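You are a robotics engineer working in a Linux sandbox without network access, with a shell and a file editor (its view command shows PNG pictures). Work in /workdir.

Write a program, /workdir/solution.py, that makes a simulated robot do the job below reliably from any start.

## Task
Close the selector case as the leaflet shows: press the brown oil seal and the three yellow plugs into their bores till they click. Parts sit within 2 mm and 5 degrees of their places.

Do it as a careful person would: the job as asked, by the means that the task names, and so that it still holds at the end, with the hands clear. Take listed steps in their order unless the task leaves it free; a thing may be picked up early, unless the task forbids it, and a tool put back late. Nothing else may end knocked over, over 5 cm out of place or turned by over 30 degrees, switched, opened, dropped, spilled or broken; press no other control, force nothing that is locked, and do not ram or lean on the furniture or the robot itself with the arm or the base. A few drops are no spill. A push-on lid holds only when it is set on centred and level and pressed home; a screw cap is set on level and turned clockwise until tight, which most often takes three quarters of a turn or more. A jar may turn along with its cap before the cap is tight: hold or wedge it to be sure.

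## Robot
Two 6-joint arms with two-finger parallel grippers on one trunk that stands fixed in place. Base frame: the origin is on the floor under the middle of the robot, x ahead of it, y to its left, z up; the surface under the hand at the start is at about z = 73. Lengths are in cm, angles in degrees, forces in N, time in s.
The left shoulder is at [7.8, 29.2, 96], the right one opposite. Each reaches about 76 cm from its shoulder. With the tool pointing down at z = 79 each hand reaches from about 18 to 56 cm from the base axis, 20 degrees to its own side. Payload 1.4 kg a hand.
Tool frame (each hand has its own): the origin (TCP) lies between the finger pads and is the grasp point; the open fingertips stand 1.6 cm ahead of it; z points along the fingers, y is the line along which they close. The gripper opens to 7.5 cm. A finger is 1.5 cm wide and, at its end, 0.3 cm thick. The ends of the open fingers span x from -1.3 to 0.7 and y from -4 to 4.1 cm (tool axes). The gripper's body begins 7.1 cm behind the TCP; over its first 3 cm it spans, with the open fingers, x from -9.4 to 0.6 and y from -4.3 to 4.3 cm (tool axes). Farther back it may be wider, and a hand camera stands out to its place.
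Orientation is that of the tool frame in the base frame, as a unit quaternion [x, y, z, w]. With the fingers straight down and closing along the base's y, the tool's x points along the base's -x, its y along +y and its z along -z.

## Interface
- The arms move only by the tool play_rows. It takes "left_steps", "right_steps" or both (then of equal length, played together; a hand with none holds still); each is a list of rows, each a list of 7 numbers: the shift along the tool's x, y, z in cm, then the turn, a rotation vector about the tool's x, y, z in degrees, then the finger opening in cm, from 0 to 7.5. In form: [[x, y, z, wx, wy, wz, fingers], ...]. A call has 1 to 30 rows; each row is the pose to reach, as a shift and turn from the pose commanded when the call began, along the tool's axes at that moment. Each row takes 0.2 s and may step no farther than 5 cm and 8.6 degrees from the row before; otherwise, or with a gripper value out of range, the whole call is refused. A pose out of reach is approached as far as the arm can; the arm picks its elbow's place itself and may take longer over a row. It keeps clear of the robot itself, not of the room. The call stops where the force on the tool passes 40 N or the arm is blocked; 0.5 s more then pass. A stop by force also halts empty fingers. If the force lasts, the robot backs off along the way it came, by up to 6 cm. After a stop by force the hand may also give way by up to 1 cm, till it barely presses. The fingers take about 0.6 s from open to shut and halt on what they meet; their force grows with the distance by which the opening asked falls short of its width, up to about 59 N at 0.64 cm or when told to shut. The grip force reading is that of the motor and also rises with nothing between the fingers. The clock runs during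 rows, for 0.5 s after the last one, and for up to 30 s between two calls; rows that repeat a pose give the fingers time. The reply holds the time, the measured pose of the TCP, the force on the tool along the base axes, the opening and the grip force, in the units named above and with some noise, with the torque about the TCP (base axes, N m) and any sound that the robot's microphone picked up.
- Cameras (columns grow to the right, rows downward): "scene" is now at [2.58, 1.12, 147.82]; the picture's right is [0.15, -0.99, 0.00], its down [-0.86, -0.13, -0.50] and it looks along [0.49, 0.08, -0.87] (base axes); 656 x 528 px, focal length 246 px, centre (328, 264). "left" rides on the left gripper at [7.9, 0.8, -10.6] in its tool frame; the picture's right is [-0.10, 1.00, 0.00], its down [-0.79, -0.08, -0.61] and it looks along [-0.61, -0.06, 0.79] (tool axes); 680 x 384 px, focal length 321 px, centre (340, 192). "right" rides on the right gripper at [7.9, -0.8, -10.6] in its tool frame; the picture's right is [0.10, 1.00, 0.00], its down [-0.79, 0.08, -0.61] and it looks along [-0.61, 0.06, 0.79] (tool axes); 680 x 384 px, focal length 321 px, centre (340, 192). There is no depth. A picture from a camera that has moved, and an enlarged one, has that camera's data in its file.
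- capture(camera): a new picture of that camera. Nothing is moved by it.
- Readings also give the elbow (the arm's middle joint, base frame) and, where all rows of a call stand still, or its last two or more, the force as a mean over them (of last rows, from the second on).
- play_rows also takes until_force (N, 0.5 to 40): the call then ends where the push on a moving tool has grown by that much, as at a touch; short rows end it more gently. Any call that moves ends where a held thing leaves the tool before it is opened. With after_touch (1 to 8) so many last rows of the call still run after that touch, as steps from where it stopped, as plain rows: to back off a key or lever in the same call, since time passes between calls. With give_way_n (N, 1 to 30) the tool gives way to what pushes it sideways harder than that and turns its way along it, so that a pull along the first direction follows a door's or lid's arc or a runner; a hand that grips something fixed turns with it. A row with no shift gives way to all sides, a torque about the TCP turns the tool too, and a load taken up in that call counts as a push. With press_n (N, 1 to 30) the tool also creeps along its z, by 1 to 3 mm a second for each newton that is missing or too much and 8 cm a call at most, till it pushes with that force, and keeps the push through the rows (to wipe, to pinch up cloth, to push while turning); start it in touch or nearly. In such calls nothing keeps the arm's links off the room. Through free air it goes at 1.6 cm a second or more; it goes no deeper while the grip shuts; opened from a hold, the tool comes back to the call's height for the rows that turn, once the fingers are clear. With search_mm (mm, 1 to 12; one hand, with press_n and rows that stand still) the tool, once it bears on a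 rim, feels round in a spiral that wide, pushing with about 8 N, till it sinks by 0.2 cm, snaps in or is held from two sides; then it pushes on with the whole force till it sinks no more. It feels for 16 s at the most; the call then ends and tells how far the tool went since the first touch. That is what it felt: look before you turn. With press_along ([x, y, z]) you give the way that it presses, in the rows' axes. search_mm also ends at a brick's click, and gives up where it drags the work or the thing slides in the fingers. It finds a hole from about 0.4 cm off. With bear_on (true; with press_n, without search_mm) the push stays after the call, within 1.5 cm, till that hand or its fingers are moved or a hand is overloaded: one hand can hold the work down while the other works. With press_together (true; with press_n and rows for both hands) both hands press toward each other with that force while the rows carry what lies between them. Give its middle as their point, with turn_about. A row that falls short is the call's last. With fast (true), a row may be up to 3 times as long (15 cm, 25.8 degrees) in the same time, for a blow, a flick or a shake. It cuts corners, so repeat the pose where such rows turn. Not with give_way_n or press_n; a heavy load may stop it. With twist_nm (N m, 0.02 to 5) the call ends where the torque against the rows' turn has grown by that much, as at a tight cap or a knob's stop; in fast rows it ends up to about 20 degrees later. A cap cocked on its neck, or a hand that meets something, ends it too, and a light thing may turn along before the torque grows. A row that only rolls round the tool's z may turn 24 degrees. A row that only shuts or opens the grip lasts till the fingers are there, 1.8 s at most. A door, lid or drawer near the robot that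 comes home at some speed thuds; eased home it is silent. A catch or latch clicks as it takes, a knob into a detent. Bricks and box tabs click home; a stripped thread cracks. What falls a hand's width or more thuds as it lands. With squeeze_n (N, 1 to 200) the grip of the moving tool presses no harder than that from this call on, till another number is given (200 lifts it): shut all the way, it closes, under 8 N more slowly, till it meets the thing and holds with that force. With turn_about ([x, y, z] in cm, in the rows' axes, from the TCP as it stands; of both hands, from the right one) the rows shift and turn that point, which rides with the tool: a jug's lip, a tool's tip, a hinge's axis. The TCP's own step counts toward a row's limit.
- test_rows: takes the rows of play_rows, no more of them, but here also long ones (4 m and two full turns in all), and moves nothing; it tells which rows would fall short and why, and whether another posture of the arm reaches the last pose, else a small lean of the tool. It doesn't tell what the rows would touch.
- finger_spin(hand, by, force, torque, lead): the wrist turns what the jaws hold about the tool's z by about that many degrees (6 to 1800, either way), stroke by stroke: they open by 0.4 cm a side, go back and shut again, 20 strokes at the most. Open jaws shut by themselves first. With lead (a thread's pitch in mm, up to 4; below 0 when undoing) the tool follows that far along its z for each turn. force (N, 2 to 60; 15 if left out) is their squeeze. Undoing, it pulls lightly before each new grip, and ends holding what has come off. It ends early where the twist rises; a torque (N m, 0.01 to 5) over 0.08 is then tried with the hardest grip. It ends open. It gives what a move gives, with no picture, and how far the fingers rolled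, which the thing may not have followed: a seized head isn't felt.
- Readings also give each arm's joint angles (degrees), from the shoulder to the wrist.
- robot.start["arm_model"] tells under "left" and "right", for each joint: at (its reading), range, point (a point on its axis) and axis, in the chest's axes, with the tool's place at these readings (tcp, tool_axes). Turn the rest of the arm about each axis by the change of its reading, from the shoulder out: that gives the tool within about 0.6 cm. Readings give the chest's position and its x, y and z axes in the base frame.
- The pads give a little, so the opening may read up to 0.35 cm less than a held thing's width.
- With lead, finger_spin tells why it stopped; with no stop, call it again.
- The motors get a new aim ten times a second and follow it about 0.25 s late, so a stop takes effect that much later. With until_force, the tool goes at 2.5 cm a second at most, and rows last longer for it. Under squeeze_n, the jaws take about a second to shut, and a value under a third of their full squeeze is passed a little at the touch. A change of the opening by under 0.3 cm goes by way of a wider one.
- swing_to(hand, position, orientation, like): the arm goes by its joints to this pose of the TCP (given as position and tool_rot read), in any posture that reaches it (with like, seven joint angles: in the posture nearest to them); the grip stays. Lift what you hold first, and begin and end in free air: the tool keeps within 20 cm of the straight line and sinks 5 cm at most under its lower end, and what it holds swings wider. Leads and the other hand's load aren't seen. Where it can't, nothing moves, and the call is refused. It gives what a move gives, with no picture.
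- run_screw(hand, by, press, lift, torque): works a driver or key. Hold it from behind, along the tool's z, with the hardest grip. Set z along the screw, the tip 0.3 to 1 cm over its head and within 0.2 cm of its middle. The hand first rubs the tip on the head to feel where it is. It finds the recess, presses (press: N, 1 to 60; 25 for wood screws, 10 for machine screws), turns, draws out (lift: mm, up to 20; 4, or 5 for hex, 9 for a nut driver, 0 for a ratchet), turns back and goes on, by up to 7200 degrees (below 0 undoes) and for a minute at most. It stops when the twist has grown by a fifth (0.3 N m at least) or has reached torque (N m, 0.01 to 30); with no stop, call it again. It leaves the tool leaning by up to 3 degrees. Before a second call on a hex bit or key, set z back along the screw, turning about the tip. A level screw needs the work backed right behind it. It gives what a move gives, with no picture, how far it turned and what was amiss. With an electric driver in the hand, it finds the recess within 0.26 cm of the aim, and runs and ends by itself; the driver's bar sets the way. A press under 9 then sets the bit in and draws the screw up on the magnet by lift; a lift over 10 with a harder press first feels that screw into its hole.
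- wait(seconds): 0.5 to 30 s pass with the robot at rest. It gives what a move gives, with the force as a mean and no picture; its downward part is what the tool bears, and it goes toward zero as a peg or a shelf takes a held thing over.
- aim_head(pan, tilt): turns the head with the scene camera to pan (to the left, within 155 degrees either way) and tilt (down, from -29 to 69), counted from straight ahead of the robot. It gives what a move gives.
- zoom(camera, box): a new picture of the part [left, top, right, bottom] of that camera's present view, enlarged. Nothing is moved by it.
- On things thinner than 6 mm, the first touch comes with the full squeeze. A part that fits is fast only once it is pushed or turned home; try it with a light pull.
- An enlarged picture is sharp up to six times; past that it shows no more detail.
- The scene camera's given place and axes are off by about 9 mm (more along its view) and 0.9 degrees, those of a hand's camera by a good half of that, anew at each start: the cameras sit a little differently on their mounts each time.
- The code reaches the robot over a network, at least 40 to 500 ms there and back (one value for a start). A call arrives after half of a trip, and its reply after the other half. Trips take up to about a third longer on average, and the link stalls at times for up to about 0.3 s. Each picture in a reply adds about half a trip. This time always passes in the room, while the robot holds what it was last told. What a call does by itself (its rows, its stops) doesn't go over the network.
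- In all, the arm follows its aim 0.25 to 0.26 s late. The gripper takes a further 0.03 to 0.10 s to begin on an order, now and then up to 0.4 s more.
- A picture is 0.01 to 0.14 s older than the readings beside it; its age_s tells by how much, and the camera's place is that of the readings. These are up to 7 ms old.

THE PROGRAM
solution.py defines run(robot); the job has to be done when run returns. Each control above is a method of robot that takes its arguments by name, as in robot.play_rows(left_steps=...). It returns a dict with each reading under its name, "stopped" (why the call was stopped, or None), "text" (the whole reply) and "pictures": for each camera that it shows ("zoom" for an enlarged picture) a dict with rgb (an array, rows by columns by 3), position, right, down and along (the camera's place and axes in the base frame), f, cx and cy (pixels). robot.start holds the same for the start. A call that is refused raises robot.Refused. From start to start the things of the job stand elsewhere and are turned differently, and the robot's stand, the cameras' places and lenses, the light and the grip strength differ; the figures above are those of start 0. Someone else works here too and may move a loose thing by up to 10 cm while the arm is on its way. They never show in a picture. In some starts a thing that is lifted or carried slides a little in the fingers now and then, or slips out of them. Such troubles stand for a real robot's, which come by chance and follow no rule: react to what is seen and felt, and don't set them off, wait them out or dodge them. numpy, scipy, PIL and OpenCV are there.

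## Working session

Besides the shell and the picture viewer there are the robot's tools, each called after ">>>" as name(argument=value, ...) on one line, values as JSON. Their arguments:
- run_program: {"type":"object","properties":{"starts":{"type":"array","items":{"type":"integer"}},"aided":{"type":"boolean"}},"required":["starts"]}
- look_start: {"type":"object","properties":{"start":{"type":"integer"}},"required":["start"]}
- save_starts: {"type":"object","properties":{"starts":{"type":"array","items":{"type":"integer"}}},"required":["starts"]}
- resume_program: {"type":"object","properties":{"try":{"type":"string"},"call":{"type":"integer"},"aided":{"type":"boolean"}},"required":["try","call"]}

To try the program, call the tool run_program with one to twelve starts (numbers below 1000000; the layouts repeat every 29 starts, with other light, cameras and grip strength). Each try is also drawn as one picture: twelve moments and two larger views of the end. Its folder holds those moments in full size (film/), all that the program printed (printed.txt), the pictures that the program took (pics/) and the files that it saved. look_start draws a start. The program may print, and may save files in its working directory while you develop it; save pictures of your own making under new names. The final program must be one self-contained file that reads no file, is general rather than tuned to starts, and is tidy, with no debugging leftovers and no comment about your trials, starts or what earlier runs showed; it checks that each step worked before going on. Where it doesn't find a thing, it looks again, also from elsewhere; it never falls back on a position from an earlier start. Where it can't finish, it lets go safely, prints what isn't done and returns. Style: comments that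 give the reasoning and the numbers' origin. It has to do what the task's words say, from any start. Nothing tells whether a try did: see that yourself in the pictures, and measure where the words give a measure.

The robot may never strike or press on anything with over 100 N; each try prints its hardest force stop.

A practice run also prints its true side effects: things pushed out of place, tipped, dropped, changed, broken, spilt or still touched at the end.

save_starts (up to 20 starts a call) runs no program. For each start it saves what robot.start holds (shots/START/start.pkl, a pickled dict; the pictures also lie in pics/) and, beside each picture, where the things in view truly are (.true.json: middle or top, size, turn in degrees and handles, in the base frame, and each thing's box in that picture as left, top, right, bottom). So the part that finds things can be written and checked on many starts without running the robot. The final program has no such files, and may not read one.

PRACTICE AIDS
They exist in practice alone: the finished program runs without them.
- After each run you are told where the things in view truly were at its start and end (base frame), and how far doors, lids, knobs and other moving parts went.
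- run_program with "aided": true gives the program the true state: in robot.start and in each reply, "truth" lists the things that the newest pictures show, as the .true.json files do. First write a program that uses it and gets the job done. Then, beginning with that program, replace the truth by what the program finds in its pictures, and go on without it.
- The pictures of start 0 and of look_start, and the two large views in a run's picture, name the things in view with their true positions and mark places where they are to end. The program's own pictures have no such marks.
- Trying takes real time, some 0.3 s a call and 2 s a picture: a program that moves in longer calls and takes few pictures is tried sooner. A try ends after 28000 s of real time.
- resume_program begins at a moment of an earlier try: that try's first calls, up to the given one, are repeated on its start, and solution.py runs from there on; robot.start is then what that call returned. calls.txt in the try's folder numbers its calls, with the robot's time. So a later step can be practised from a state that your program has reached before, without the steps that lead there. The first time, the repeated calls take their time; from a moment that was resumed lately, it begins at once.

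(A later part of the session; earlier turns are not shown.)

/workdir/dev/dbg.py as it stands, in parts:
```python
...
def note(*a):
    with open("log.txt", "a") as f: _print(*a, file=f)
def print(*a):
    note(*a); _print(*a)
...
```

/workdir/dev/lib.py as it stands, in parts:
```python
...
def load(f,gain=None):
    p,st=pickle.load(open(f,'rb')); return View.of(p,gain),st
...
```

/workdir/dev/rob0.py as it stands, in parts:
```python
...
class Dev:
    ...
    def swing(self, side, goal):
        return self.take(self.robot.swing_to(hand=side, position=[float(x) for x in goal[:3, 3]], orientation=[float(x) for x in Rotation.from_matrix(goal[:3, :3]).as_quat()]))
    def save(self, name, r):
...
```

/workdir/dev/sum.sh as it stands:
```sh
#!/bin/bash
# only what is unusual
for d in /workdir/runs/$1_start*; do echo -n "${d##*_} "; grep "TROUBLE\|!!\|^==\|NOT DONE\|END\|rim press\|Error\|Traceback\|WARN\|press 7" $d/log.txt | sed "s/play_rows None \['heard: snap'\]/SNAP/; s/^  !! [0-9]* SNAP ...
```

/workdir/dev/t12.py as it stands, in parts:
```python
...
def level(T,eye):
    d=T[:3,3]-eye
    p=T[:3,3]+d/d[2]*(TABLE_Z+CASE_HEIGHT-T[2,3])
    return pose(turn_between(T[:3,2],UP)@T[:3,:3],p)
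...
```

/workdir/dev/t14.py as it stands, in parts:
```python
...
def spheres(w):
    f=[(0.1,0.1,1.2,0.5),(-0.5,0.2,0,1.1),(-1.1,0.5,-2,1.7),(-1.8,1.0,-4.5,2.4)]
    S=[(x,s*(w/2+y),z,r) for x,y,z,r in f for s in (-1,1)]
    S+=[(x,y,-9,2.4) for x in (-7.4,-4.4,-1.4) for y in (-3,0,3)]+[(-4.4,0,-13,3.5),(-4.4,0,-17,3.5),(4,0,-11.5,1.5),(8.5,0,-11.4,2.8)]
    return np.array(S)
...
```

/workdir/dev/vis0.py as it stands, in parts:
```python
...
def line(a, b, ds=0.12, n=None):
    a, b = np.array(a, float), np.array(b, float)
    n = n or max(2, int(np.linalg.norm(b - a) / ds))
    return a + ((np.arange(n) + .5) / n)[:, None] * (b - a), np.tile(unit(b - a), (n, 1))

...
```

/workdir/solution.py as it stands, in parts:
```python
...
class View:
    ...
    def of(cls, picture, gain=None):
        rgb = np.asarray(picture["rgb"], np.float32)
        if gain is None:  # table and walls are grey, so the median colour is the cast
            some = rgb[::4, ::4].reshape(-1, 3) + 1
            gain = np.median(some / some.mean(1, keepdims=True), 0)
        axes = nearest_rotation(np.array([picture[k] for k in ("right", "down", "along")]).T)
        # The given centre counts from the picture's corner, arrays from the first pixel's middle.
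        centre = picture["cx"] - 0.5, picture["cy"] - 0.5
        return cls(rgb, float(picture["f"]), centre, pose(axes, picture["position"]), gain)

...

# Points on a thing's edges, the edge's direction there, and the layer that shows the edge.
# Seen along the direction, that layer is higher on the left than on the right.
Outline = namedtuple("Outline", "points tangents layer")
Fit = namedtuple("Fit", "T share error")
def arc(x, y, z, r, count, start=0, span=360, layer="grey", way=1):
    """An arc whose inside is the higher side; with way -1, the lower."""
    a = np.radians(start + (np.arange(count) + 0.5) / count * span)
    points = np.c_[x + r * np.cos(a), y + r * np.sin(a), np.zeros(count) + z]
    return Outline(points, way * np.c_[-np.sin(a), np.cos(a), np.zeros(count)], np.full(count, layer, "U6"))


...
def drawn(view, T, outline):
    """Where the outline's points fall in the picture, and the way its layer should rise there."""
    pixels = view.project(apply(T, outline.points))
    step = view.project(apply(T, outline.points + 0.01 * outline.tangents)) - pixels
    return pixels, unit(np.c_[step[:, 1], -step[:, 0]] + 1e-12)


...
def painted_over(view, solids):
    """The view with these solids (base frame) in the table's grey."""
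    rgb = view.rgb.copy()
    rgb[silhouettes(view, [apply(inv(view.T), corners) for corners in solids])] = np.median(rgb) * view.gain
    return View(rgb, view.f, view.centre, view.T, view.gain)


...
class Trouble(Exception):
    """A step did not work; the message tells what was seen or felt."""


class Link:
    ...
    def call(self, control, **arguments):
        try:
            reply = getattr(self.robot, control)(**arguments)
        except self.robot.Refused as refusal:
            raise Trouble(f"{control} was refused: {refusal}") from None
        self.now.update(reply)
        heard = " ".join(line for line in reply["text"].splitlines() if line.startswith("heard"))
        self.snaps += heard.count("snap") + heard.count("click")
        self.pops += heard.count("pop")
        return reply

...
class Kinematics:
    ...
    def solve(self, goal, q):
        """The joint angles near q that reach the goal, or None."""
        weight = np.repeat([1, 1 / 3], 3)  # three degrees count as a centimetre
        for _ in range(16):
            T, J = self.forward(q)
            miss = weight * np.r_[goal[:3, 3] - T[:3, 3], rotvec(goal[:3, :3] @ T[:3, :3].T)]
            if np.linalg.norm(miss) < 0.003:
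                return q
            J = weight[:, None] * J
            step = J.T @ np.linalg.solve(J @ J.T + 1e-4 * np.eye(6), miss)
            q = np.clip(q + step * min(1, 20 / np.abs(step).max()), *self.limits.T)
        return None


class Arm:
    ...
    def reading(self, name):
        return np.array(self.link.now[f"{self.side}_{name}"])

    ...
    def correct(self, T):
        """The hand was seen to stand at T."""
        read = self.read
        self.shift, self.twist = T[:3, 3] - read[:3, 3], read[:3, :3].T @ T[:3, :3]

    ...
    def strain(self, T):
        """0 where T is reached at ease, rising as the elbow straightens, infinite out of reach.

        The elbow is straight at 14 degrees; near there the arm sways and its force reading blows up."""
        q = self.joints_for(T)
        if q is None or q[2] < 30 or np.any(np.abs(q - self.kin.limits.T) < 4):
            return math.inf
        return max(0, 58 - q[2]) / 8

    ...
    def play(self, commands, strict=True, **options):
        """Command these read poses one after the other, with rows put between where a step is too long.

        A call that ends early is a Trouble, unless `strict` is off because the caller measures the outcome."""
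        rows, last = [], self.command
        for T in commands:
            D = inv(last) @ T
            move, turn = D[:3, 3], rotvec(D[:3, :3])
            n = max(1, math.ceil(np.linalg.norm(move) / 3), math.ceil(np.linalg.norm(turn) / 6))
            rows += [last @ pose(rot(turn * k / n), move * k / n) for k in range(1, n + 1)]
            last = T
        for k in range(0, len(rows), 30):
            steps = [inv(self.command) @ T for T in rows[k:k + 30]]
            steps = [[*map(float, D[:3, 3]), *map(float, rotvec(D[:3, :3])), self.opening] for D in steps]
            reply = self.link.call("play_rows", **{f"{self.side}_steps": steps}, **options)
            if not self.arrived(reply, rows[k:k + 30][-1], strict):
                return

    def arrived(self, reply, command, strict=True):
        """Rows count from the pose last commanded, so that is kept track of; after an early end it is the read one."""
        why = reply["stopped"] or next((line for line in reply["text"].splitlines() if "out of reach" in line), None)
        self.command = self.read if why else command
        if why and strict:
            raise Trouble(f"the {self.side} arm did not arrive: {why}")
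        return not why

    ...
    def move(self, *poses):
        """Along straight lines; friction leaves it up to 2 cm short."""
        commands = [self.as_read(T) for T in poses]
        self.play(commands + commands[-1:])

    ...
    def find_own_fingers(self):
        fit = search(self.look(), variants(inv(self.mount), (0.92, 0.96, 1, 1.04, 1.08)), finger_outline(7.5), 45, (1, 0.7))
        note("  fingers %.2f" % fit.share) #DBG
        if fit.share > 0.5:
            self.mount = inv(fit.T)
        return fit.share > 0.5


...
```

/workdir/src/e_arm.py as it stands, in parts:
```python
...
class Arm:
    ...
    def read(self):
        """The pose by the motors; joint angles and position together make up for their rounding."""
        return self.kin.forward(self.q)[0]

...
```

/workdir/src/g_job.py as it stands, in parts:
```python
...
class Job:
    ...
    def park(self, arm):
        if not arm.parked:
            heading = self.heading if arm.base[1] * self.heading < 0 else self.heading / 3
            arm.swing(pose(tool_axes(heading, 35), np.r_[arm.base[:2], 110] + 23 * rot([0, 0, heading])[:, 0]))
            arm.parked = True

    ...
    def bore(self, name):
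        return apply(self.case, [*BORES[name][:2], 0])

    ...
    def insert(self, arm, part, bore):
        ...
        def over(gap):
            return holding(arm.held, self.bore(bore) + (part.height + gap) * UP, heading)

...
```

```bash
cd /workdir; dev/sum.sh 030 | cut -c1-260; for r in 029 030; do echo $r grasp-corr $(cat runs/${r}_*/log.txt | grep -c "grasp err") grips $(cat runs/${r}_*/log.txt | grep -c "  width") offsets $(cat runs/${r}_*/log.txt | grep -c "offset") press7 $(cat runs/${r}_*/log.txt | grep -c "press 7") rimerr $(cat runs/${r}_*/log.txt | grep -c "rim err") rim $(cat runs/${r}_*/log.txt | grep -c "rim press"); done; for s in 32 90 88 63; do echo "--- $s"; grep -B9 -A6 "TROUBLE" runs/030_start$s/log.txt | grep -v "lag" | cut -c1-150; done
```

```text
start119 =seal p r16 S =wide p S =far p S =near p S END t=430 
start29 =seal p r16 S =wide p S =far p S =near p S END t=356 
start31 =seal p r16 S =wide p S =far p S =near p S END t=394 
start32 =seal p r16 S =wide p S =far p S =near WARN part 89 0.15 WARN part 90 0.35 TROUBLE the right camera does not show the narrow plug where it should be p S END t=381 
start44 =seal p r16 S =wide p S =far p S =near p S END t=370 
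start59 =seal p r16 S =wide p S =far p S =near p S END t=355 
start61 =seal p r16 S =wide p S =far p S =near p S END t=434 
start63 =seal p r16 S =wide WARN part 39 0.00 WARN part 40 0.00 TROUBLE the right camera does not show the wide plug where it should be p S =far p S =near p S END t=383 
start71 =seal p r16 S =wide p S =far p S =near   !! 177 play_rows None ['left hand out of reach, approached as far as the arm can: row 3 (row 3: joint 4 at its end (1 is at the shoulder); short by 0.7 cm and 0.0 degrees)'] p S END t=367 
start76 =seal p r16 S =wide p S =far p S =near p S END t=329 
start88 =seal p r16 S =wide p S =far p S =near WARN part 83 0.00 WARN part 84 0.00 TROUBLE the right camera does not show the narrow plug where it should be p S END t=357 
start90 =seal p r16 S =wide p S =far WARN part 65 0.00 WARN part 66 0.00 TROUBLE the right camera does not show the narrow plug where it should be p S =near p S END t=447 
029 grasp-corr 150 grips 53 offsets 236 press7 46 rimerr 20 rim 13
030 grasp-corr 151 grips 56 offsets 249 press7 48 rimerr 19 rim 12
--- 32
scene 87 narrow plug 0.95 0.13 [36.62  0.72 74.48] in case [ -0.04 -17.2   -5.8 ]
plan right h 45 lean 26 aside 0.0 direct cost 0.4 gap 6.8 elbow 112
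  part 88 0.94 0.19 [36.34  0.77 74.56] [ 0.04 -0.32] in tool [ 0.57  0.86 14.57] [-24.31  -0.43 -51.88]
  part 89 0.15 0.31 [36.56  3.34 74.5 ] [-4.47 -1.01] in tool [-0.67  1.66  3.26] [-21.84   2.66 -52.9 ]
WARN part 89 0.15
  part 90 0.35 0.35 [37.4   4.88 75.19] [-5.63 -0.44] in tool [-2.48  2.16  3.39] [-21.41   3.89 -53.  ]
WARN part 90 0.35
TROUBLE the right camera does not show the narrow plug where it should be
    truth oil seal [53.7, 6.2, 80.5] 0 [79.9, 81.1]
    truth wide bore plug [51.7, 0.2, 80.7] 0 [79.8, 81.5]
    truth narrow bore plug [38.7, 6.3, 73.8] 0 [73.0, 74.7]
    truth narrow bore plug [55.7, -2.4, 80.7] 1 [79.8, 81.5]
scene 92 narrow plug 0.94 0.11 [38.87  5.91 74.45] in case [ -5.23 -15.    -5.8 ]
plan right h 48 lean 26 aside 0.0 direct cost 0.5 gap 4.7 elbow 95
--- 90
  fingers 0.88
  case 62 1.00 0.11 shift [-0.22 -0.56 -0.32] twist [ 0.83  4.39 -2.14] elbow 66
  case 63 1.00 0.11 shift [-0.21 -0.57 -0.32] twist [ 0.82  4.42 -2.14] elbow 66
  part 64 0.93 0.12 [31.59  1.56 75.09] [-0.06 -0.56] in tool [-0.03  1.68 13.1 ] [-26.46  -1.11 -50.81]
  part 65 0.00 9.00 [31.59  1.56 75.09] [-0.06 -0.56] in tool [ 0.83 -0.17  2.29] [-28.51   0.09 -49.7 ]
WARN part 65 0.00
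  part 66 0.00 9.00 [31.59  1.56 75.09] [-0.06 -0.56] in tool [ 0.83 -0.17  2.29] [-28.51   0.09 -49.7 ]
WARN part 66 0.00
TROUBLE the right camera does not show the narrow plug where it should be
    truth oil seal [53.7, 6.2, 80.5] 0 [79.9, 81.1]
    truth wide bore plug [51.7, 0.2, 80.7] 0 [79.8, 81.5]
    truth narrow bore plug [65.4, 0.1, 73.8] 0 [73.0, 74.7]
    truth narrow bore plug [41.1, 4.0, 73.8] 0 [73.0, 74.7]
scene 68 narrow plug 0.91 0.20 [65.66  0.22 74.1 ] in case [ 0.95 11.85 -5.8 ]
scene 70 narrow plug 0.95 0.15 [40.85  4.24 74.45] in case [ -2.95 -12.58  -5.8 ]
--- 88
== narrow plug near t=269
scene 81 narrow plug 0.94 0.13 [ 53.51 -23.2   74.37] in case [20.39  0.36 -5.8 ]
plan right h 8 lean 26 aside 0.0 direct cost 0.5 gap 6.2 elbow 91
  part 82 0.92 0.13 [ 53.03 -22.83  74.4 ] [-0.16  0.4 ] in tool [ 0.95  0.11 14.84] [-24.56   1.08 -51.75]
  part 83 0.00 9.00 [ 53.03 -22.83  74.4 ] [-0.16  0.4 ] in tool [0.79 0.05 2.42] [-25.09   0.15 -51.51]
WARN part 83 0.00
  part 84 0.00 9.00 [ 53.03 -22.83  74.4 ] [-0.16  0.4 ] in tool [0.79 0.05 2.42] [-25.09   0.15 -51.51]
WARN part 84 0.00
TROUBLE the right camera does not show the narrow plug where it should be
    truth oil seal [53.7, 1.2, 80.5] 0 [79.9, 81.1]
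    truth wide bore plug [51.7, -4.8, 80.7] 0 [79.8, 81.5]
    truth narrow bore plug [50.0, -18.6, 73.8] 0 [73.0, 74.7]
    truth narrow bore plug [55.7, -7.4, 80.6] 0 [79.8, 81.5]
scene 86 narrow plug 0.93 0.14 [ 49.38 -17.59  74.47] in case [14.79 -3.64 -5.8 ]
plan right h 81 lean 26 aside 0.0 direct cost 2.6 gap 2.1 elbow 84
--- 63
scene 35 narrow plug 0.89 0.16 [ 45.14 -46.3   73.96] in case [ 2.71 10.74 -5.8 ]
scene 36 wide plug 0.93 0.15 [ 23.66 -26.17  74.67] in case [  3.55 -18.1   -5.8 ]
plan right h 12 lean -26 aside 0.0  cost 8.4 gap 2.1 elbow 124
  part 38 1.00 0.11 [ 22.91 -25.96  74.11] [-1.59 -0.89] in tool [-5.86  0.27 15.39] [ 24.71   0.   -51.69]
  part 39 0.00 9.00 [ 22.91 -25.96  74.11] [-1.59 -0.89] in tool [-0.77 -0.09  2.41] [ 25.11  -0.14 -51.5 ]
WARN part 39 0.00
  part 40 0.00 9.00 [ 22.91 -25.96  74.11] [-1.59 -0.89] in tool [-0.77 -0.09  2.41] [ 25.11  -0.14 -51.5 ]
WARN part 40 0.00
TROUBLE the right camera does not show the wide plug where it should be
    truth oil seal [42.4, -33.6, 80.5] 0 [79.9, 81.1]
    truth wide bore plug [27.3, -33.1, 73.8] 0 [73.0, 74.7]
    truth narrow bore plug [44.4, -46.6, 73.8] 0 [73.0, 74.7]
    truth narrow bore plug [55.9, -38.4, 73.8] 0 [73.0, 74.7]
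scene 42 narrow plug 0.90 0.18 [ 56.7  -37.87  74.05] in case [-11.3   13.07  -5.8 ]
scene 44 narrow plug 0.88 0.16 [ 45.15 -46.31  73.93] in case [ 2.71 10.74 -5.8 ]
```

```bash
cd /workdir; python - <<'E'
import glob,re,numpy as np
np.set_printoptions(precision=2,suppress=True)
rows=[]
for f in sorted(glob.glob('runs/0[23][0569]_start*/log.txt')):
    t=open(f).read()
    for sec in t.split('== ')[1:]:
        name=sec.split(' t=')[0]
        offs=re.findall(r'offset \[(.*?)\] tilt ([\d.]+) clicks (-?\d+)',sec)
        if not offs or 'NOT DONE' in sec: continue
        o=np.array(offs[-1][0].split(),float)
        tr=re.findall(r'truth (.*?) \[(.*?)\] (\d+) \[(.*?)\]',sec[sec.rindex('offset'):])
        rows.append((name.split()[-1],o,float(offs[-1][1]),f.split('/')[1],[(x[0][:4],x[1].split(',')[2],x[2]) for x in tr]))
for n in ('seal','wide','far','near'):
    r=[x for x in rows if x[0]==n]; d=np.array([-x[1][2] for x in r]); a=np.array([np.hypot(*x[1][:2]) for x in r]); t=np.array([x[2] for x in r])
    print(n,len(r),'depth',np.percentile(d,[0,5,25,50,95,100]),'aside',np.percentile(a,[50,95,100]),'tilt',np.percentile(t,[50,95,100]))
for x in rows:
    full=0.6 if x[0]=='seal' else 0.7
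    if -x[1][2]<full-0.1 or x[2]>1.5 or any(int(y[2])>1 or float(y[1])>80.75 for y in x[4]): print(x)
E
sed -n '/== narrow plug far/,/== narrow plug near/p' runs/029_start44/log.txt | grep -v lag | tail -22 | cut -c1-170; grep -h "^scene" runs/0[23][0569]_start*/log.txt | awk '{print int($(NF>0?5:0)*10)}' | sort -n | uniq -c
```

```text
seal 46 depth [0.42 0.49 0.53 0.56 0.6  0.6 ] aside [0.04 0.15 0.23] tilt [0.1 0.2 0.2]
wide 45 depth [0.66 0.66 0.67 0.68 0.71 0.72] aside [0.01 0.05 0.06] tilt [0.3 0.4 0.4]
far 45 depth [0.61 0.68 0.71 0.71 0.75 0.77] aside [0.03 0.09 0.11] tilt [0.2  0.38 2.8 ]
near 42 depth [0.67 0.68 0.69 0.71 0.76 0.77] aside [0.03 0.11 0.12] tilt [0.15 0.5  2.1 ]
('seal', array([-0.12,  0.09, -0.49]), 0.1, '025_start15', [('oil ', ' 80.5', '0')])
('seal', array([-0.21,  0.02, -0.42]), 0.0, '025_start17', [('oil ', ' 80.5', '0')])
('seal', array([-0.19,  0.13, -0.44]), 0.1, '026_start15', [('oil ', ' 80.5', '0')])
('far', array([ 0.02,  0.01, -0.67]), 2.8, '029_start32', [('oil ', ' 80.5', '0'), ('wide', ' 80.7', '0'), ('narr', ' 80.7', '3')])
('near', array([ 0.12, -0.03, -0.73]), 2.1, '029_start34', [('oil ', ' 80.5', '0'), ('wide', ' 80.7', '0'), ('narr', ' 80.7', '2'), ('narr', ' 80.6', '0')])
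('far', array([ 0.03,  0.01, -0.61]), 0.2, '029_start44', [('oil ', ' 80.5', '0'), ('wide', ' 80.7', '0'), ('narr', ' 80.8', '0')])
('near', array([ 0.01,  0.01, -0.7 ]), 0.1, '029_start44', [('oil ', ' 80.5', '0'), ('wide', ' 80.7', '0'), ('narr', ' 80.6', '0'), ('narr', ' 80.8', '0')])
('seal', array([-0.12,  0.08, -0.49]), 0.1, '029_start61', [('oil ', ' 80.5', '0')])
('seal', array([-0.13,  0.02, -0.49]), 0.1, '029_start76', [('oil ', ' 80.5', '0')])
  case 90 0.92 0.15 shift [ 1.28 -0.8  -0.56] twist [-0.92  4.17  5.23] elbow 68
  part 91 0.70 0.19 [57.35 -7.26 82.96] [-0.33 -0.29] in tool [ 0.04 -0.01  0.87] [-25.21   0.06 -51.45]
  offset [0.1  0.02 0.76] tilt 0.4 clicks 0 F [-0.3, -0.9, -0.2] [0.5, -1.2, 4.2]
  case 92 0.92 0.15 shift [ 1.3  -0.79 -0.58] twist [-0.96  4.13  5.22] elbow 68
  part 93 0.68 0.17 [57.27 -7.26 82.53] [ 0.14 -0.05] in tool [ 0.04 -0.01  0.87] [-25.24  -0.04 -51.43]
  offset [0.   0.01 0.33] tilt 0.2 clicks 0 F [-0.5, -0.9, -1.4] [0.6, -0.9, 3.6]
 press 7
  case 94 0.92 0.14 shift [ 1.29 -0.78 -0.44] twist [-0.89  4.1   5.2 ] elbow 69
  part 95 0.69 0.22 [57.32 -7.23 81.99] [-0.11 -0.1 ] in tool [ 0.04 -0.01  0.87] [-25.21  -0.05 -51.45]
  offset [ 0.06  0.04 -0.21] tilt 0.1 clicks 0 F [0.1, -0.5, -0.8] [-3.1, -2.4, 8.6]
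 press 16
  !! 200 play_rows None ['heard: snap']
    truth oil seal [53.7, 1.2, 80.5] 0 [79.9, 81.1]
    truth wide bore plug [51.7, -4.8, 80.7] 0 [79.8, 81.5]
    truth narrow bore plug [55.7, -7.4, 80.8] 0 [79.9, 81.6]
  case 96 0.92 0.13 shift [ 1.1  -0.62 -0.58] twist [-0.82  4.38  5.22] elbow 69
  part 97 0.97 0.11 [57.29 -7.25 81.59] [-0.03  0.23] in tool [-3.13 -0.14  2.97] [-18.23  -0.07 -54.32]
  offset [ 0.03  0.01 -0.61] tilt 0.2 clicks 1 F [-0.8, 1.3, -0.7] [7.6, 3.4, -1.7]
    truth oil seal [53.7, 1.2, 80.5] 0 [79.9, 81.1]
    truth wide bore plug [51.7, -4.8, 80.7] 0 [79.8, 81.5]
    truth narrow bore plug [55.7, -7.4, 80.8] 0 [79.9, 81.6]
== narrow plug near t=294
     28 5
      4 6
      5 7
     34 8
    574 9
```

```bash
cd /workdir; grep  "^scene" runs/0[23][0569]_start*/log.txt | awk '$5<0.8' | grep -v "029_start32\|029_start61" | cut -c1-150; ls runs/030_start29 | grep -v pkl; python - <<'E'
import pickle
s=pickle.load(open('/workdir/shots/13/start.pkl','rb')); print(s.keys())
E
```

```text
runs/025_start13/log.txt:scene 1 wide plug 0.66 0.22 [38.3  49.75 73.7 ] in case [-6.71  9.65 -5.8 ]
runs/025_start13/log.txt:scene 5 oil seal 0.72 0.31 [43.54 24.25 74.47] in case [15.   -3.78 -6.3 ]
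runs/025_start13/log.txt:scene 30 wide plug 0.64 0.23 [38.32 49.76 73.68] in case [-6.71  9.65 -5.8 ]
runs/025_start18/log.txt:scene 1 oil seal 0.53 0.22 [67.83 27.55 74.04] in case [ 9.65 13.   -6.3 ]
runs/026_start42/log.txt:scene 1 wide plug 0.60 0.14 [39.89 50.33 74.37] in case [-6.73  9.61 -5.8 ]
runs/026_start42/log.txt:scene 5 oil seal 0.78 0.23 [45.69 25.32 74.36] in case [14.96 -3.78 -6.3 ]
runs/026_start42/log.txt:scene 31 wide plug 0.60 0.14 [39.89 50.33 74.36] in case [-6.73  9.61 -5.8 ]
runs/029_start42/log.txt:scene 1 wide plug 0.59 0.14 [39.84 50.27 74.47] in case [-6.73  9.61 -5.8 ]
runs/029_start42/log.txt:scene 5 oil seal 0.79 0.24 [45.68 25.31 74.37] in case [14.95 -3.78 -6.3 ]
runs/029_start42/log.txt:scene 30 wide plug 0.59 0.14 [39.84 50.27 74.47] in case [-6.73  9.61 -5.8 ]
runs/029_start47/log.txt:scene 1 oil seal 0.53 0.21 [68.02 28.3  74.08] in case [ 9.66 13.01 -6.3 ]
runs/029_start71/log.txt:scene 1 wide plug 0.56 0.14 [39.58 51.59 74.36] in case [-6.74  9.6  -5.8 ]
runs/029_start71/log.txt:scene 5 oil seal 0.78 0.22 [45.7  26.67 74.09] in case [14.95 -3.81 -6.3 ]
runs/029_start71/log.txt:scene 31 wide plug 0.56 0.14 [39.58 51.58 74.37] in case [-6.74  9.6  -5.8 ]
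runs/029_start76/log.txt:scene 8 oil seal 0.52 0.25 [68.08 27.59 73.72] in case [ 9.78 13.19 -6.3 ]
runs/030_start71/log.txt:scene 1 wide plug 0.55 0.14 [39.57 51.58 74.38] in case [-6.74  9.59 -5.8 ]
runs/030_start71/log.txt:scene 5 oil seal 0.76 0.24 [45.68 26.66 74.13] in case [14.96 -3.81 -6.3 ]
runs/030_start71/log.txt:scene 31 wide plug 0.55 0.14 [39.57 51.57 74.39] in case [-6.74  9.59 -5.8 ]
runs/030_start76/log.txt:scene 1 oil seal 0.52 0.28 [67.91 27.55 73.6 ] in case [ 9.65 12.96 -6.3 ]
calls.txt
film
film.png
log.txt
pics
printed.txt
solution.py
dict_keys(['stopped', 'text', 'time', 'left_position', 'left_tool_rot', 'left_ft_force', 'left_ft_torque', 'left_width', 'left_finger_force', 'left_joint angles', 'left_elbow', 'right_position', 'right_tool_rot', 'right_ft_force', 'right_ft_torque', 'right_width', 'right_finger_force', 'right_joint angles', 'right_elbow', 'chest position', 'chest axes', 'head pan, tilt', 'pictures', 'arm_model'])
```

```bash
cd /workdir; cp -r src src_v4; cat > src/a_geo.py <<'E'
"""Close the selector case: press the oil seal, the wide plug and the two narrow plugs home, in the leaflet's order.

The parts must meet their bores to about a millimetre, but the arms' readings are off by millimetres and degrees.
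So the readings only carry a hand from one look to the next, and everything is placed by what a camera shows:

1. The head finds the case, the leaflet and the loose parts. The case's pose is the frame for all that follows.
2. A hand takes the part under its own camera, measures how it holds it, and brings it over the bore. It corrects
   itself against the case's outline till part and bore are in line.
3. It presses, listens for the click, lets go and measures how deep the part sits. A part that has not clicked or
   stands proud is pushed home with the fingertips.

Lengths are in cm, angles in degrees, forces in N. A pose is a 4 x 4 matrix.
"""

import math
from collections import namedtuple
from functools import cache
from itertools import product

import cv2
import numpy as np
from scipy.ndimage import map_coordinates
from scipy.spatial.transform import Rotation


# ======== Geometry

UP = np.array([0.0, 0.0, 1.0])


def unit(v):
    v = np.asarray(v, float)
    return v / np.linalg.norm(v, axis=-1, keepdims=True)


def rot(degrees):
    """The rotation matrix of a rotation vector."""
    return cv2.Rodrigues(np.radians(np.asarray(degrees, float)))[0]


def rotvec(R):
    return np.degrees(Rotation.from_matrix(R).as_rotvec())


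def angle_between(a, b):
    return math.degrees(math.atan2(np.linalg.norm(np.cross(a, b)), a @ b))


def turn_between(a, b):
    """The shortest rotation that takes direction a to direction b."""
    axis = np.cross(a, b)
    return rot(axis / max(np.linalg.norm(axis), 1e-9) * angle_between(a, b))


def nearest_rotation(M):
    """Axes come rounded, so they are made square again."""
    u, _, vt = np.linalg.svd(np.asarray(M, float))
    return u @ vt


def pose(R, p):
    T = np.eye(4)
    T[:3, :3], T[:3, 3] = R, p
    return T


def inv(T):
    return pose(T[:3, :3].T, -T[:3, :3].T @ T[:3, 3])


def apply(T, points):
    return np.asarray(points, float) @ T[:3, :3].T + T[:3, 3]


def shifted(T, by):
    return pose(T[:3, :3], T[:3, 3] + by)


def upright(point):
    return pose(np.eye(3), point)


def apart(A, B):
    return np.linalg.norm((A - B)[:3, 3])


def level_distance(a, b):
    return np.linalg.norm((a - b)[:2])


def at_height(eye, point, z):
    """Where the line of sight from `eye` through `point` has the height z."""
    return eye + (point - eye) * (z - eye[2]) / (point[2] - eye[2])


def levelled(T, eye, z):
    """A thing seen at T, put level and at the height z, which is known better than the camera's place."""
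    return pose(turn_between(T[:3, 2], UP) @ T[:3, :3], at_height(eye, T[:3, 3], z))


def tool_axes(heading, lean):
    """The fingers lean from straight down toward `heading`, and close level."""
    return rot([0, 0, heading]) @ rot([0, -lean, 0]) @ np.diag([-1.0, 1.0, -1.0])
E
cat > src/b_vis.py <<'E'


# ======== Fitting an outline to a picture
# There is no depth, but every thing's size is known: the pose at which its edges match the picture gives all six axes.

# Weights of red, green and blue. The coloured layers are blind to grey, and so to the shadows on table and case.
LAYERS = {"grey": np.array([1, 1, 1]) / 3, "yellow": np.array([0.5, 0.5, -1]), "brown": np.array([2, -1, -1])}

# Points on a thing's edges, the edge's direction there, and the layer that shows the edge.
# Seen along the direction, that layer is higher on the left than on the right.
Outline = namedtuple("Outline", "points tangents layer")

# A pose in the camera's frame, and the share of the outline that lies on an edge there. Shadow and fingers hide
# some edges, so a right pose has from a half upward; clutter matches about a third at the most.
Fit = namedtuple("Fit", "T share")


class View:
    """One picture and its camera's pose T; `gain` is that camera's colour cast."""

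    def __init__(self, rgb, f, centre, T, gain):
        self.rgb, self.f, self.centre, self.T, self.gain = rgb, f, np.asarray(centre, float), T, gain
        self.size = np.array(rgb.shape[1::-1])
        self.layers = {}

    @classmethod
    def of(cls, picture, gain=None):
        rgb = np.asarray(picture["rgb"], np.float32)
        if gain is None:  # table and walls are grey, so the median colour is the cast
            some = rgb[::4, ::4].reshape(-1, 3) + 1
            gain = np.median(some / some.mean(1, keepdims=True), 0)
        axes = nearest_rotation(np.array([picture[k] for k in ("right", "down", "along")]).T)
        # The given centre counts from the picture's corner, arrays from the first pixel's middle.
        centre = picture["cx"] - 0.5, picture["cy"] - 0.5
        return cls(rgb, float(picture["f"]), centre, pose(axes, picture["position"]), gain)

    @property
    def eye(self):
        return self.T[:3, 3]

    def layer(self, name):
        if name not in self.layers:
            weights = np.float32(LAYERS[name] / self.gain)
            self.layers[name] = cv2.GaussianBlur(self.rgb @ weights, (0, 0), 0.8)  # against the grain
        return self.layers[name]

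    def project(self, points):
        return self.centre + self.f * points[..., :2] / np.maximum(points[..., 2:], 0.1)

    def rays(self, pixels):
        xy = (np.asarray(pixels, float) - self.centre) / self.f
        return np.concatenate([xy, np.ones_like(xy[..., :1])], -1)

    def inside(self, pixels, border=2):
        return np.all((pixels >= border) & (pixels < self.size - 1 - border), -1)

    def squared_to(self, plane, half, px_per_cm):
        """The picture as taken from the same spot straight down on `plane`: there a flat shape looks alike anywhere."""
        T = pose(plane[:3, :3] @ np.diag([1.0, -1.0, -1.0]), self.eye)
        middle = apply(inv(T), plane[:3, 3])
        n = int(2 * half * px_per_cm)
        f, centre = px_per_cm * middle[2], n / 2 - px_per_cm * middle[:2]
        flat = View(np.empty((n, n, 3)), f, centre, T, self.gain)
        rays = flat.rays(np.dstack(np.meshgrid(np.arange(n), np.arange(n))))
        source = np.float32(self.project(100 * rays @ T[:3, :3].T @ self.T[:3, :3]))
        flat.rgb = cv2.remap(self.rgb, source, None, cv2.INTER_LINEAR)
        return flat


def arc(x, y, z, r, count, start=0, span=360, layer="grey", way=1):
    """An arc whose inside is the higher side; with way -1, the lower."""
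    a = np.radians(start + (np.arange(count) + 0.5) / count * span)
    points = np.c_[x + r * np.cos(a), y + r * np.sin(a), np.zeros(count) + z]
    return Outline(points, way * np.c_[-np.sin(a), np.cos(a), np.zeros(count)], np.full(count, layer, "U6"))


def stretch(a, b, count, layer="grey"):
    a, b = np.array(a, float), np.array(b, float)
    points = a + ((np.arange(count) + 0.5) / count)[:, None] * (b - a)
    return Outline(points, np.tile(unit(b - a), (count, 1)), np.full(count, layer, "U6"))


def joined(pieces):
    return Outline(*(np.concatenate(column) for column in zip(*pieces)))


def only(outline, chosen):
    return Outline(*(column[chosen] for column in outline))


def drawn(view, T, outline):
    """Where the outline's points fall in the picture, and the way its layer should rise there."""
    pixels = view.project(apply(T, outline.points))
    step = view.project(apply(T, outline.points + 0.01 * outline.tangents)) - pixels
    return pixels, unit(np.c_[step[:, 1], -step[:, 0]] + 1e-12)


def silhouettes(view, solids):
    """A mask of the convex solids (corner points, camera frame), three pixels wider all round for the blur."""
    mask = np.zeros(view.size[::-1], np.uint8)
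    for corners in solids:
        hull = cv2.convexHull(np.int32(np.clip(view.project(corners), -9999, 9999)))
        cv2.fillConvexPoly(mask, hull, 1)
        cv2.polylines(mask, [hull], True, 1, 6)
    return mask > 0


def covered(view, T, outline, solids):
    column, row = np.int32(np.clip(drawn(view, T, outline)[0], 0, view.size - 1)).T
    return silhouettes(view, solids)[row, column]


def painted_over(view, solids):
    """The view with these solids (base frame) in the table's grey."""
    rgb = view.rgb.copy()
    rgb[silhouettes(view, [apply(inv(view.T), corners) for corners in solids])] = np.median(rgb) * view.gain
    return View(rgb, view.f, view.centre, view.T, view.gain)


def find_edges(view, outline, pixels, normals, reach):
    """For each point the best rise within `reach` pixels along its normal: its offset and its steepness."""
    s = np.arange(-reach - 1, reach + 1.01, 0.5)
    profile = np.zeros((len(pixels), len(s)))
    for name in set(outline.layer):
        k = outline.layer == name
        for side in (-1.5, 0, 1.5):  # three lines side by side average out the grain
            at = pixels[k] + side * normals[k, ::-1] * [-1, 1]
            at = at[:, None] + s[:, None] * normals[k, None]
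            profile[k] += map_coordinates(view.layer(name), [at[..., 1], at[..., 0]], order=1, mode="nearest") / 3
    rise = (profile[:, 3:] + profile[:, 2:-1] - profile[:, 1:-2] - profile[:, :-3]) / 2
    s = (s[2:-3] + s[3:-2]) / 2
    before, here, after = rise[:, :-2], rise[:, 1:-1], rise[:, 2:]
    peak = (here >= before) & (here >= after) & (here > 0)
    merit = np.sqrt(np.where(peak, here, 0)) * np.exp(-(s / reach) ** 2)  # a faint edge near by beats a far one
    k = np.arange(len(pixels)), merit.argmax(1)
    curve = np.minimum(before[k] - 2 * here[k] + after[k], -1e-6)
    offset = s[k[1]] + np.clip(0.25 * (before[k] - after[k]) / curve, -0.5, 0.5)  # the top of a parabola
    return offset, np.where(peak[k] & view.inside(pixels), here[k], 0)


def solve_pose(view, T, points, targets, normals, scale, prior, sigma):
    """Gauss-Newton for the pose that puts each point on its edge; points over `scale` pixels off count little.

    `sigma` tells how far (cm, degrees) it may plausibly be from the pose `prior`."""
    stiffness = (scale / np.repeat(sigma, 3)) ** 2
    for _ in range(6):
        X = apply(T, points)
        miss = np.sum((view.project(X) - targets) * normals, 1)
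        slope = view.f * np.c_[normals, -np.sum(normals * X[:, :2], 1) / X[:, 2]] / X[:, 2:]
        J = np.c_[slope, np.radians(np.cross(X - T[:3, 3], slope))]
        weight = 1 / (1 + (miss / scale) ** 2)
        off = np.r_[T[:3, 3] - prior[:3, 3], rotvec(T[:3, :3] @ prior[:3, :3].T)]
        step = -np.linalg.solve(J.T * weight @ J + np.diag(stiffness), J.T @ (weight * miss) + stiffness * off)
        T = pose(rot(step[3:]) @ T[:3, :3], T[:3, 3] + step[:3])
    return T, miss


def refine(view, T, outline, sigma, reaches=(3, 2, 2)):
    """Pull the outline onto the picture's edges, looking for them within each of `reaches` pixels in turn."""
    prior = T
    for reach in reaches:
        pixels, normals = drawn(view, T, outline)
        offset, steepness = find_edges(view, outline, pixels, normals, reach)
        ok = steepness > 1.5  # grey levels a pixel; the smoothed grain stays below that
        if ok.sum() < 20:
            return Fit(T, 0.0)
        targets = pixels + offset[:, None] * normals
        T, miss = solve_pose(view, T, outline.points[ok], targets[ok], normals[ok], max(0.4, reach / 5), prior, sigma)
    in_view = max(view.inside(pixels).sum(), 0.6 * len(pixels))  # a mere corner of a thing proves nothing
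    return Fit(T, np.sum(np.abs(miss) < 0.8) / in_view)


def best(fits):
    return max(fits, key=lambda fit: fit.share)


def search(view, guesses, outline, reach, sigma, refined=3):
    """Slide the outline, drawn at each guessed pose, by up to `reach` pixels; refine the best few matches."""
    # Shrunk till the thing is some 70 pixels wide, the match forgives a few percent in shape.
    shrink = np.clip(np.ptp(drawn(view, guesses[0], outline)[0], axis=0).max() / 70, 1, 16)
    names = sorted(set(outline.layer))
    fields = []
    for name in names:
        small = cv2.resize(view.layer(name), None, fx=1 / shrink, fy=1 / shrink, interpolation=cv2.INTER_AREA)
        slope = np.dstack([cv2.Sobel(small, cv2.CV_32F, *d, scale=1 / 8) for d in ((1, 0), (0, 1))])
        # Above 4 levels a pixel, only an edge's direction counts: the light differs from start to start.
        fields.append(cv2.GaussianBlur(slope / (np.linalg.norm(slope, axis=2, keepdims=True) + 4), (0, 0), 0.7))
    field, r = np.dstack(fields), int(reach / shrink) + 1
    matches = []
    for T in guesses:
        pixels, normals = drawn(view, T, outline)
        near = view.inside(pixels, -reach)
        if near.sum() < 20:
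            continue
        cells = np.round((pixels[near] + 0.5) / shrink - 0.5).astype(int)
        low, size = cells.min(0), np.ptp(cells, axis=0) + 1
        stamp = np.zeros((size[1], size[0], field.shape[2]), np.float32)
        column = 2 * np.searchsorted(names, outline.layer[near])
        for k in (0, 1):
            np.add.at(stamp, (cells[:, 1] - low[1], cells[:, 0] - low[0], column + k), normals[near, k])
        window = cv2.warpAffine(field, np.float32([[1, 0, r - low[0]], [0, 1, r - low[1]]]), tuple(size + 2 * r))
        _, score, _, at = cv2.minMaxLoc(cv2.matchTemplate(window, stamp, cv2.TM_CCORR))
        matches.append((score, T, pixels + (np.array(at) - r) * shrink, normals))
    fits = [Fit(guesses[0], 0.0)]
    for _, T, targets, normals in sorted(matches, key=lambda match: -match[0])[:refined]:
        middle = view.project(T[:3, 3]) + np.mean(targets - drawn(view, T, outline)[0], 0)
        T = pose(T[:3, :3], view.rays(middle) * T[2, 3])
        T, _ = solve_pose(view, T, outline.points, targets, normals, 3 * shrink, T, (10, sigma[1]))
        fits.append(refine(view, T, outline, sigma, (round(2 * shrink + 2), round(shrink + 2), 3, 2, 2)))
    return best(fits)


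def variants(T, scales, rolls=(0,)):
    """The pose nearer and farther, and rolled about the line of sight; sliding in the picture covers neither."""
    return [pose(rot(unit(T[:3, 3]) * roll) @ T[:3, :3], T[:3, 3] * scale) for scale in scales for roll in rolls]
E
cat > src/c_models.py <<'E'


# ======== The things' shapes, as measured in enlarged pictures from several sides

TABLE_Z = 73.0  # from the task; it only sets the level of the case's frame, against which the hands correct themselves
CASE_HEIGHT = 7.5  # its top above the table
LEAFLET_LEAN = 29

# The case's frame lies in the middle of its top, x from the seal's end to the plugs' end, y away from its label.
BORES = {"seal": (-5.093, 0.102, 2.031), "wide": (0.922, -1.899, 1.326),  # x, y and the mouth's radius
         "far": (3.53, 2.106, 0.924), "near": (5.335, -2.105, 0.924)}

# A part's frame lies in the middle of its top. `head` is the height of its full-width wall, `rim` holds the radii of
# the rings on its top, and `depth` is how much of it ends in the bore. `grip` is how far down the wall the pads reach:
# a plug's head leaves 0.3 cm under the fingertips. Of the seal only 0.6 cm stay out, so there the fingertips
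# come to rest on the case about when it is home, and it mostly takes a second push to click.
Part = namedtuple("Part", "name layer radius height head chamfer rim depth grip")
SEAL = Part("oil seal", "brown", 2.0, 1.2, 1.08, 0.055, (1.621, 1.852), 0.6, 0.55)
WIDE = Part("wide plug", "yellow", 1.7, 1.7, 1.01, 0.09, (1.477,), 0.7, 0.68)
NARROW = Part("narrow plug", "yellow", 1.25, 1.7, 1.01, 0.08, (1.027,), 0.7, 0.68)

# The leaflet's order. Of the two narrow bores the far one comes first, so that no plug stands in the camera's way.
STEPS = [(SEAL, "seal"), (WIDE, "wide"), (NARROW, "far"), (NARROW, "near")]

# Corners of one finger's pad and of its back in the tool frame, with the fingers shut.
PAD = [(0.65, 0, 1.6), (-0.454, 0, 1.6), (-1.726, 0, 0.143), (-3.344, 0, -3.0)]
BACK = [(0.65, 0.314, 1.4), (0.65, 0.779, -1.041), (0.65, 2.065, -4.0)]


def case_outline():
    """The edges of the case's top, which is brighter than its holes and its sides."""
    pieces = [arc(x, y, 0, r, int(50 * r), way=-1) for x, y, r in BORES.values()]
    for x, y, start in ((-8.092, 3.722, 30), (8.146, 3.704, -60), (-8.112, -3.495, 140), (8.145, -3.913, -130)):
        pieces += [arc(x, y, 0, 0.328, 20, way=-1), arc(x, y, 0, 0.893, 25, start, 190)]  # the lugs
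    for x0, x1, y0, y1 in ((-1.885, 0.129, 0.498, 3.314), (0.524, 1.833, 0.495, 3.312),
                           (5.227, 6.845, 0.085, 3.305), (-2.293, -1.083, -3.809, -1.698)):
        c = 0.36  # the pockets' round corners are left out
        pieces += [stretch((x1 - c, y0, 0), (x0 + c, y0, 0), 8), stretch((x1, y1 - c, 0), (x1, y0 + c, 0), 16),
                   stretch((x0 + c, y1, 0), (x1 - c, y1, 0), 8), stretch((x0, y0 + c, 0), (x0, y1 - c, 0), 16)]
    pieces += [stretch((-3.3, -4.507, 0), (6.1, -4.507, 0), 50), stretch((6.1, 4.309, 0), (-3.3, 4.309, 0), 50),
               stretch((7.74, -2.5, 0), (7.74, 2.4, 0), 30), arc(-5.072, 0.1, 0, 4.218, 30, 150, 60)]
    return joined(pieces)


def leaflet_outline():
    """Lower and side edges of the leaflet, 42 cm wide, which leans back; x along its foot, y behind it."""
    up = rot([-LEAFLET_LEAN, 0, 0]) @ [0, 0, 22]
    left, right = np.array([-21.0, 0, 0]), np.array([21.0, 0, 0])
    return joined([stretch(left + up, left, 40), stretch(left, right, 100), stretch(right, right + up, 40)])


CASE, LEAFLET = case_outline(), leaflet_outline()


def facing(T):
    """The same round thing (camera frame), with its x turned toward the camera."""
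    y = unit(np.cross(T[:3, 3], T[:3, 2]))
    return pose(np.c_[np.cross(y, T[:3, 2]), y, T[:3, 2]], T[:3, 3])


def part_outline(part, T, sunk=0):
    """A part's edges as they show at the pose T, which faces the camera; `sunk` cm of it are in a bore."""
    eye, R, head = inv(T)[:3, 3], part.radius, min(part.head, part.height - sunk)
    ring = arc(0, 0, 0, 1, 96, layer=part.layer)
    # The silhouette is, all round, the corner of the profile that stands out the most.
    profile = np.array([(R - part.chamfer, 0), (R, -part.chamfer), (R, -head)])
    r, z = profile[np.argmax((profile[:, 0] - ring.points[:, :1] * eye[0]) / (eye[2] - profile[:, 1]), 1)].T
    pieces = [ring._replace(points=np.c_[ring.points[:, :2] * r[:, None], z])]
    if eye[0] > 2 * R:  # seen from aside, the wall has two straight edges, where the line of sight grazes it
        x = R * R / eye[0]
        y = math.sqrt(R * R - x * x)
        top, bottom = -0.2, 0.1 - head
        pieces += [stretch((x, y, bottom), (x, y, top), 14, part.layer),
                   stretch((x, -y, top), (x, -y, bottom), 14, part.layer)]
    pieces.append(arc(0, 0, 0, part.rim[0], 72, way=-1))  # inside the rim it is darker
    if part is SEAL:  # its rim is a grey band
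        pieces += [arc(0, 0, 0, part.rim[1], 72), arc(0, 0, 0, part.rim[0], 48, layer="brown")]
    return joined(pieces)


def part_solid(part, T):
    return apply(T, np.concatenate([arc(0, 0, z, part.radius, 16).points for z in (0, -part.head)]))


def finger_outline(opening):
    """The edges of both dark fingers in the tool frame."""
    one = joined([stretch(PAD[0], PAD[1], 10), stretch(PAD[1], PAD[2], 14), stretch(PAD[2], PAD[3], 24),
                  stretch(BACK[1], BACK[0], 20), stretch(BACK[2], BACK[1], 24),
                  stretch((0.65, 0.22, 1.54), (0.65, 0.04, 1.54), 6)])
    points = one.points + [0, opening / 2, 0]
    return joined([Outline(points * [1, s, 1], -one.tangents * [s, 1, s], one.layer) for s in (1, -1)])


def finger_solids(opening, T):
    return [apply(T, (np.array(PAD + BACK) + [0, opening / 2, 0]) * [1, s, 1]) for s in (1, -1)]
E
cat > src/d_find.py <<'E'


# ======== Finding the things

def find_case(view, heading):
    """The case (camera frame), turned any way, within 35 cm of the middle of the arms' reach toward `heading`."""
    middle = rot([0, 0, heading]) @ [52, 0, TABLE_Z + CASE_HEIGHT]
    flat = view.squared_to(upright(middle), 42, 4)
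    guesses = [inv(flat.T) @ pose(rot([0, 0, yaw]), middle) for yaw in range(0, 360, 6)]
    rough = search(flat, guesses, CASE, 35 * 4, (1, 1))
    return refine(view, inv(view.T) @ flat.T @ rough.T, CASE, (3, 2))


def find_leaflet(view, case):
    """The middle of the leaflet's lower edge (base frame), looked for behind the case."""
    plane = case @ upright([0, 18, -CASE_HEIGHT])
    flat = view.squared_to(plane, 45, 3)
    guesses = [inv(flat.T) @ plane @ pose(rot([0, 0, yaw]), [x, 0, 0])
               for yaw in range(-24, 25, 3) for x in (-12, 0, 12)]
    fit = search(flat, guesses, LEAFLET, 50, (2, 1), refined=6)
    return fit._replace(T=flat.T @ fit.T)


def coloured_spots(view, case):
    """Yellow and brown spots of about a part's size within 42 cm of the case, as (layer, place on the table)."""
    plane, px_per_cm = shifted(case, [0, 0, SEAL.height - CASE_HEIGHT]), 5
    flat = view.squared_to(plane, 42, px_per_cm)
    grey = flat.layer("grey") + 10  # as a share of the brightness, a colour is the same in any light
    yellow, brown = flat.layer("yellow") / grey, flat.layer("brown") / grey
    # Bare table stays under 0.1 in `brown`; the seal is at 0.3 and more, the plugs are at 0.7.
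    mask = cv2.morphologyEx(np.uint8(brown > 0.2), cv2.MORPH_CLOSE, np.ones((3, 3)))
    count, labels, stats, middles = cv2.connectedComponentsWithStats(mask)
    spots = []
    for k in range(1, count):
        if 1 < stats[k, cv2.CC_STAT_AREA] / px_per_cm ** 2 < 40:  # from a half hidden plug to two parts that touch
            layer = "yellow" if yellow[labels == k].sum() > 0.55 * brown[labels == k].sum() else "brown"
            spots.append((layer, apply(flat.T, flat.rays(middles[k]) * (flat.T[2, 3] - plane[2, 3]))))
    return spots


def fit_part(view, part, T, doubt, tilt, sunk=0, neighbours=()):
    """A part within about `doubt` cm of the pose T (camera frame), whose axis is known to about `tilt` degrees."""
    def outline(T):  # against a neighbour of its own colour, a part has no silhouette
        edges = part_outline(part, T, sunk)
        return only(edges, (edges.layer == "grey") | ~covered(view, T, edges, neighbours))

    found = Fit(T, 0.0)
    # From a wrong tilt the fit mixes up the close edges of the rim, so other tilts are tried till it is good.
    for lean in tilt / 2 * np.array([(0, 0, 0), (0, 1, 0), (0, -1, 0), (1, 0, 0), (-1, 0, 0)]):
        start = facing(facing(T) @ pose(rot(lean), [0, 0, 0]))
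        stayed = refine(view, start, outline(start), (0.5, tilt), (4, 3, 2))
        guesses = variants(start, (0.82, 0.88, 0.94, 1, 1.07, 1.14, 1.22))
        moved = search(view, guesses, part_outline(part, start, sunk), doubt * view.f / T[2, 3], (3, tilt))
        for rough in facing(stayed.T), facing(moved.T):
            fit = refine(view, rough, outline(rough), (1, tilt))
            if apart(fit.T, T) < 1 + 2 * doubt:  # farther off, it is another part of the same kind
                found = best([found, fit])
        if found.share > 0.65:
            break
    return found
E
cat > src/e_arm.py <<'E'


# ======== The robot

class Trouble(Exception):
    """A step did not work; the message tells what was seen or felt."""


class Link:
    """The robot, its newest readings, the sounds it has heard, and each camera's colour cast."""

    def __init__(self, robot):
        self.robot, self.now = robot, dict(robot.start)
        self.snaps = self.pops = 0  # a part snaps as it latches, and pops as it comes loose again
        self.gain = {name: View.of(picture).gain for name, picture in robot.start["pictures"].items()}

    @property
    def latched(self):
        return self.snaps > self.pops

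    def call(self, control, **arguments):
        try:
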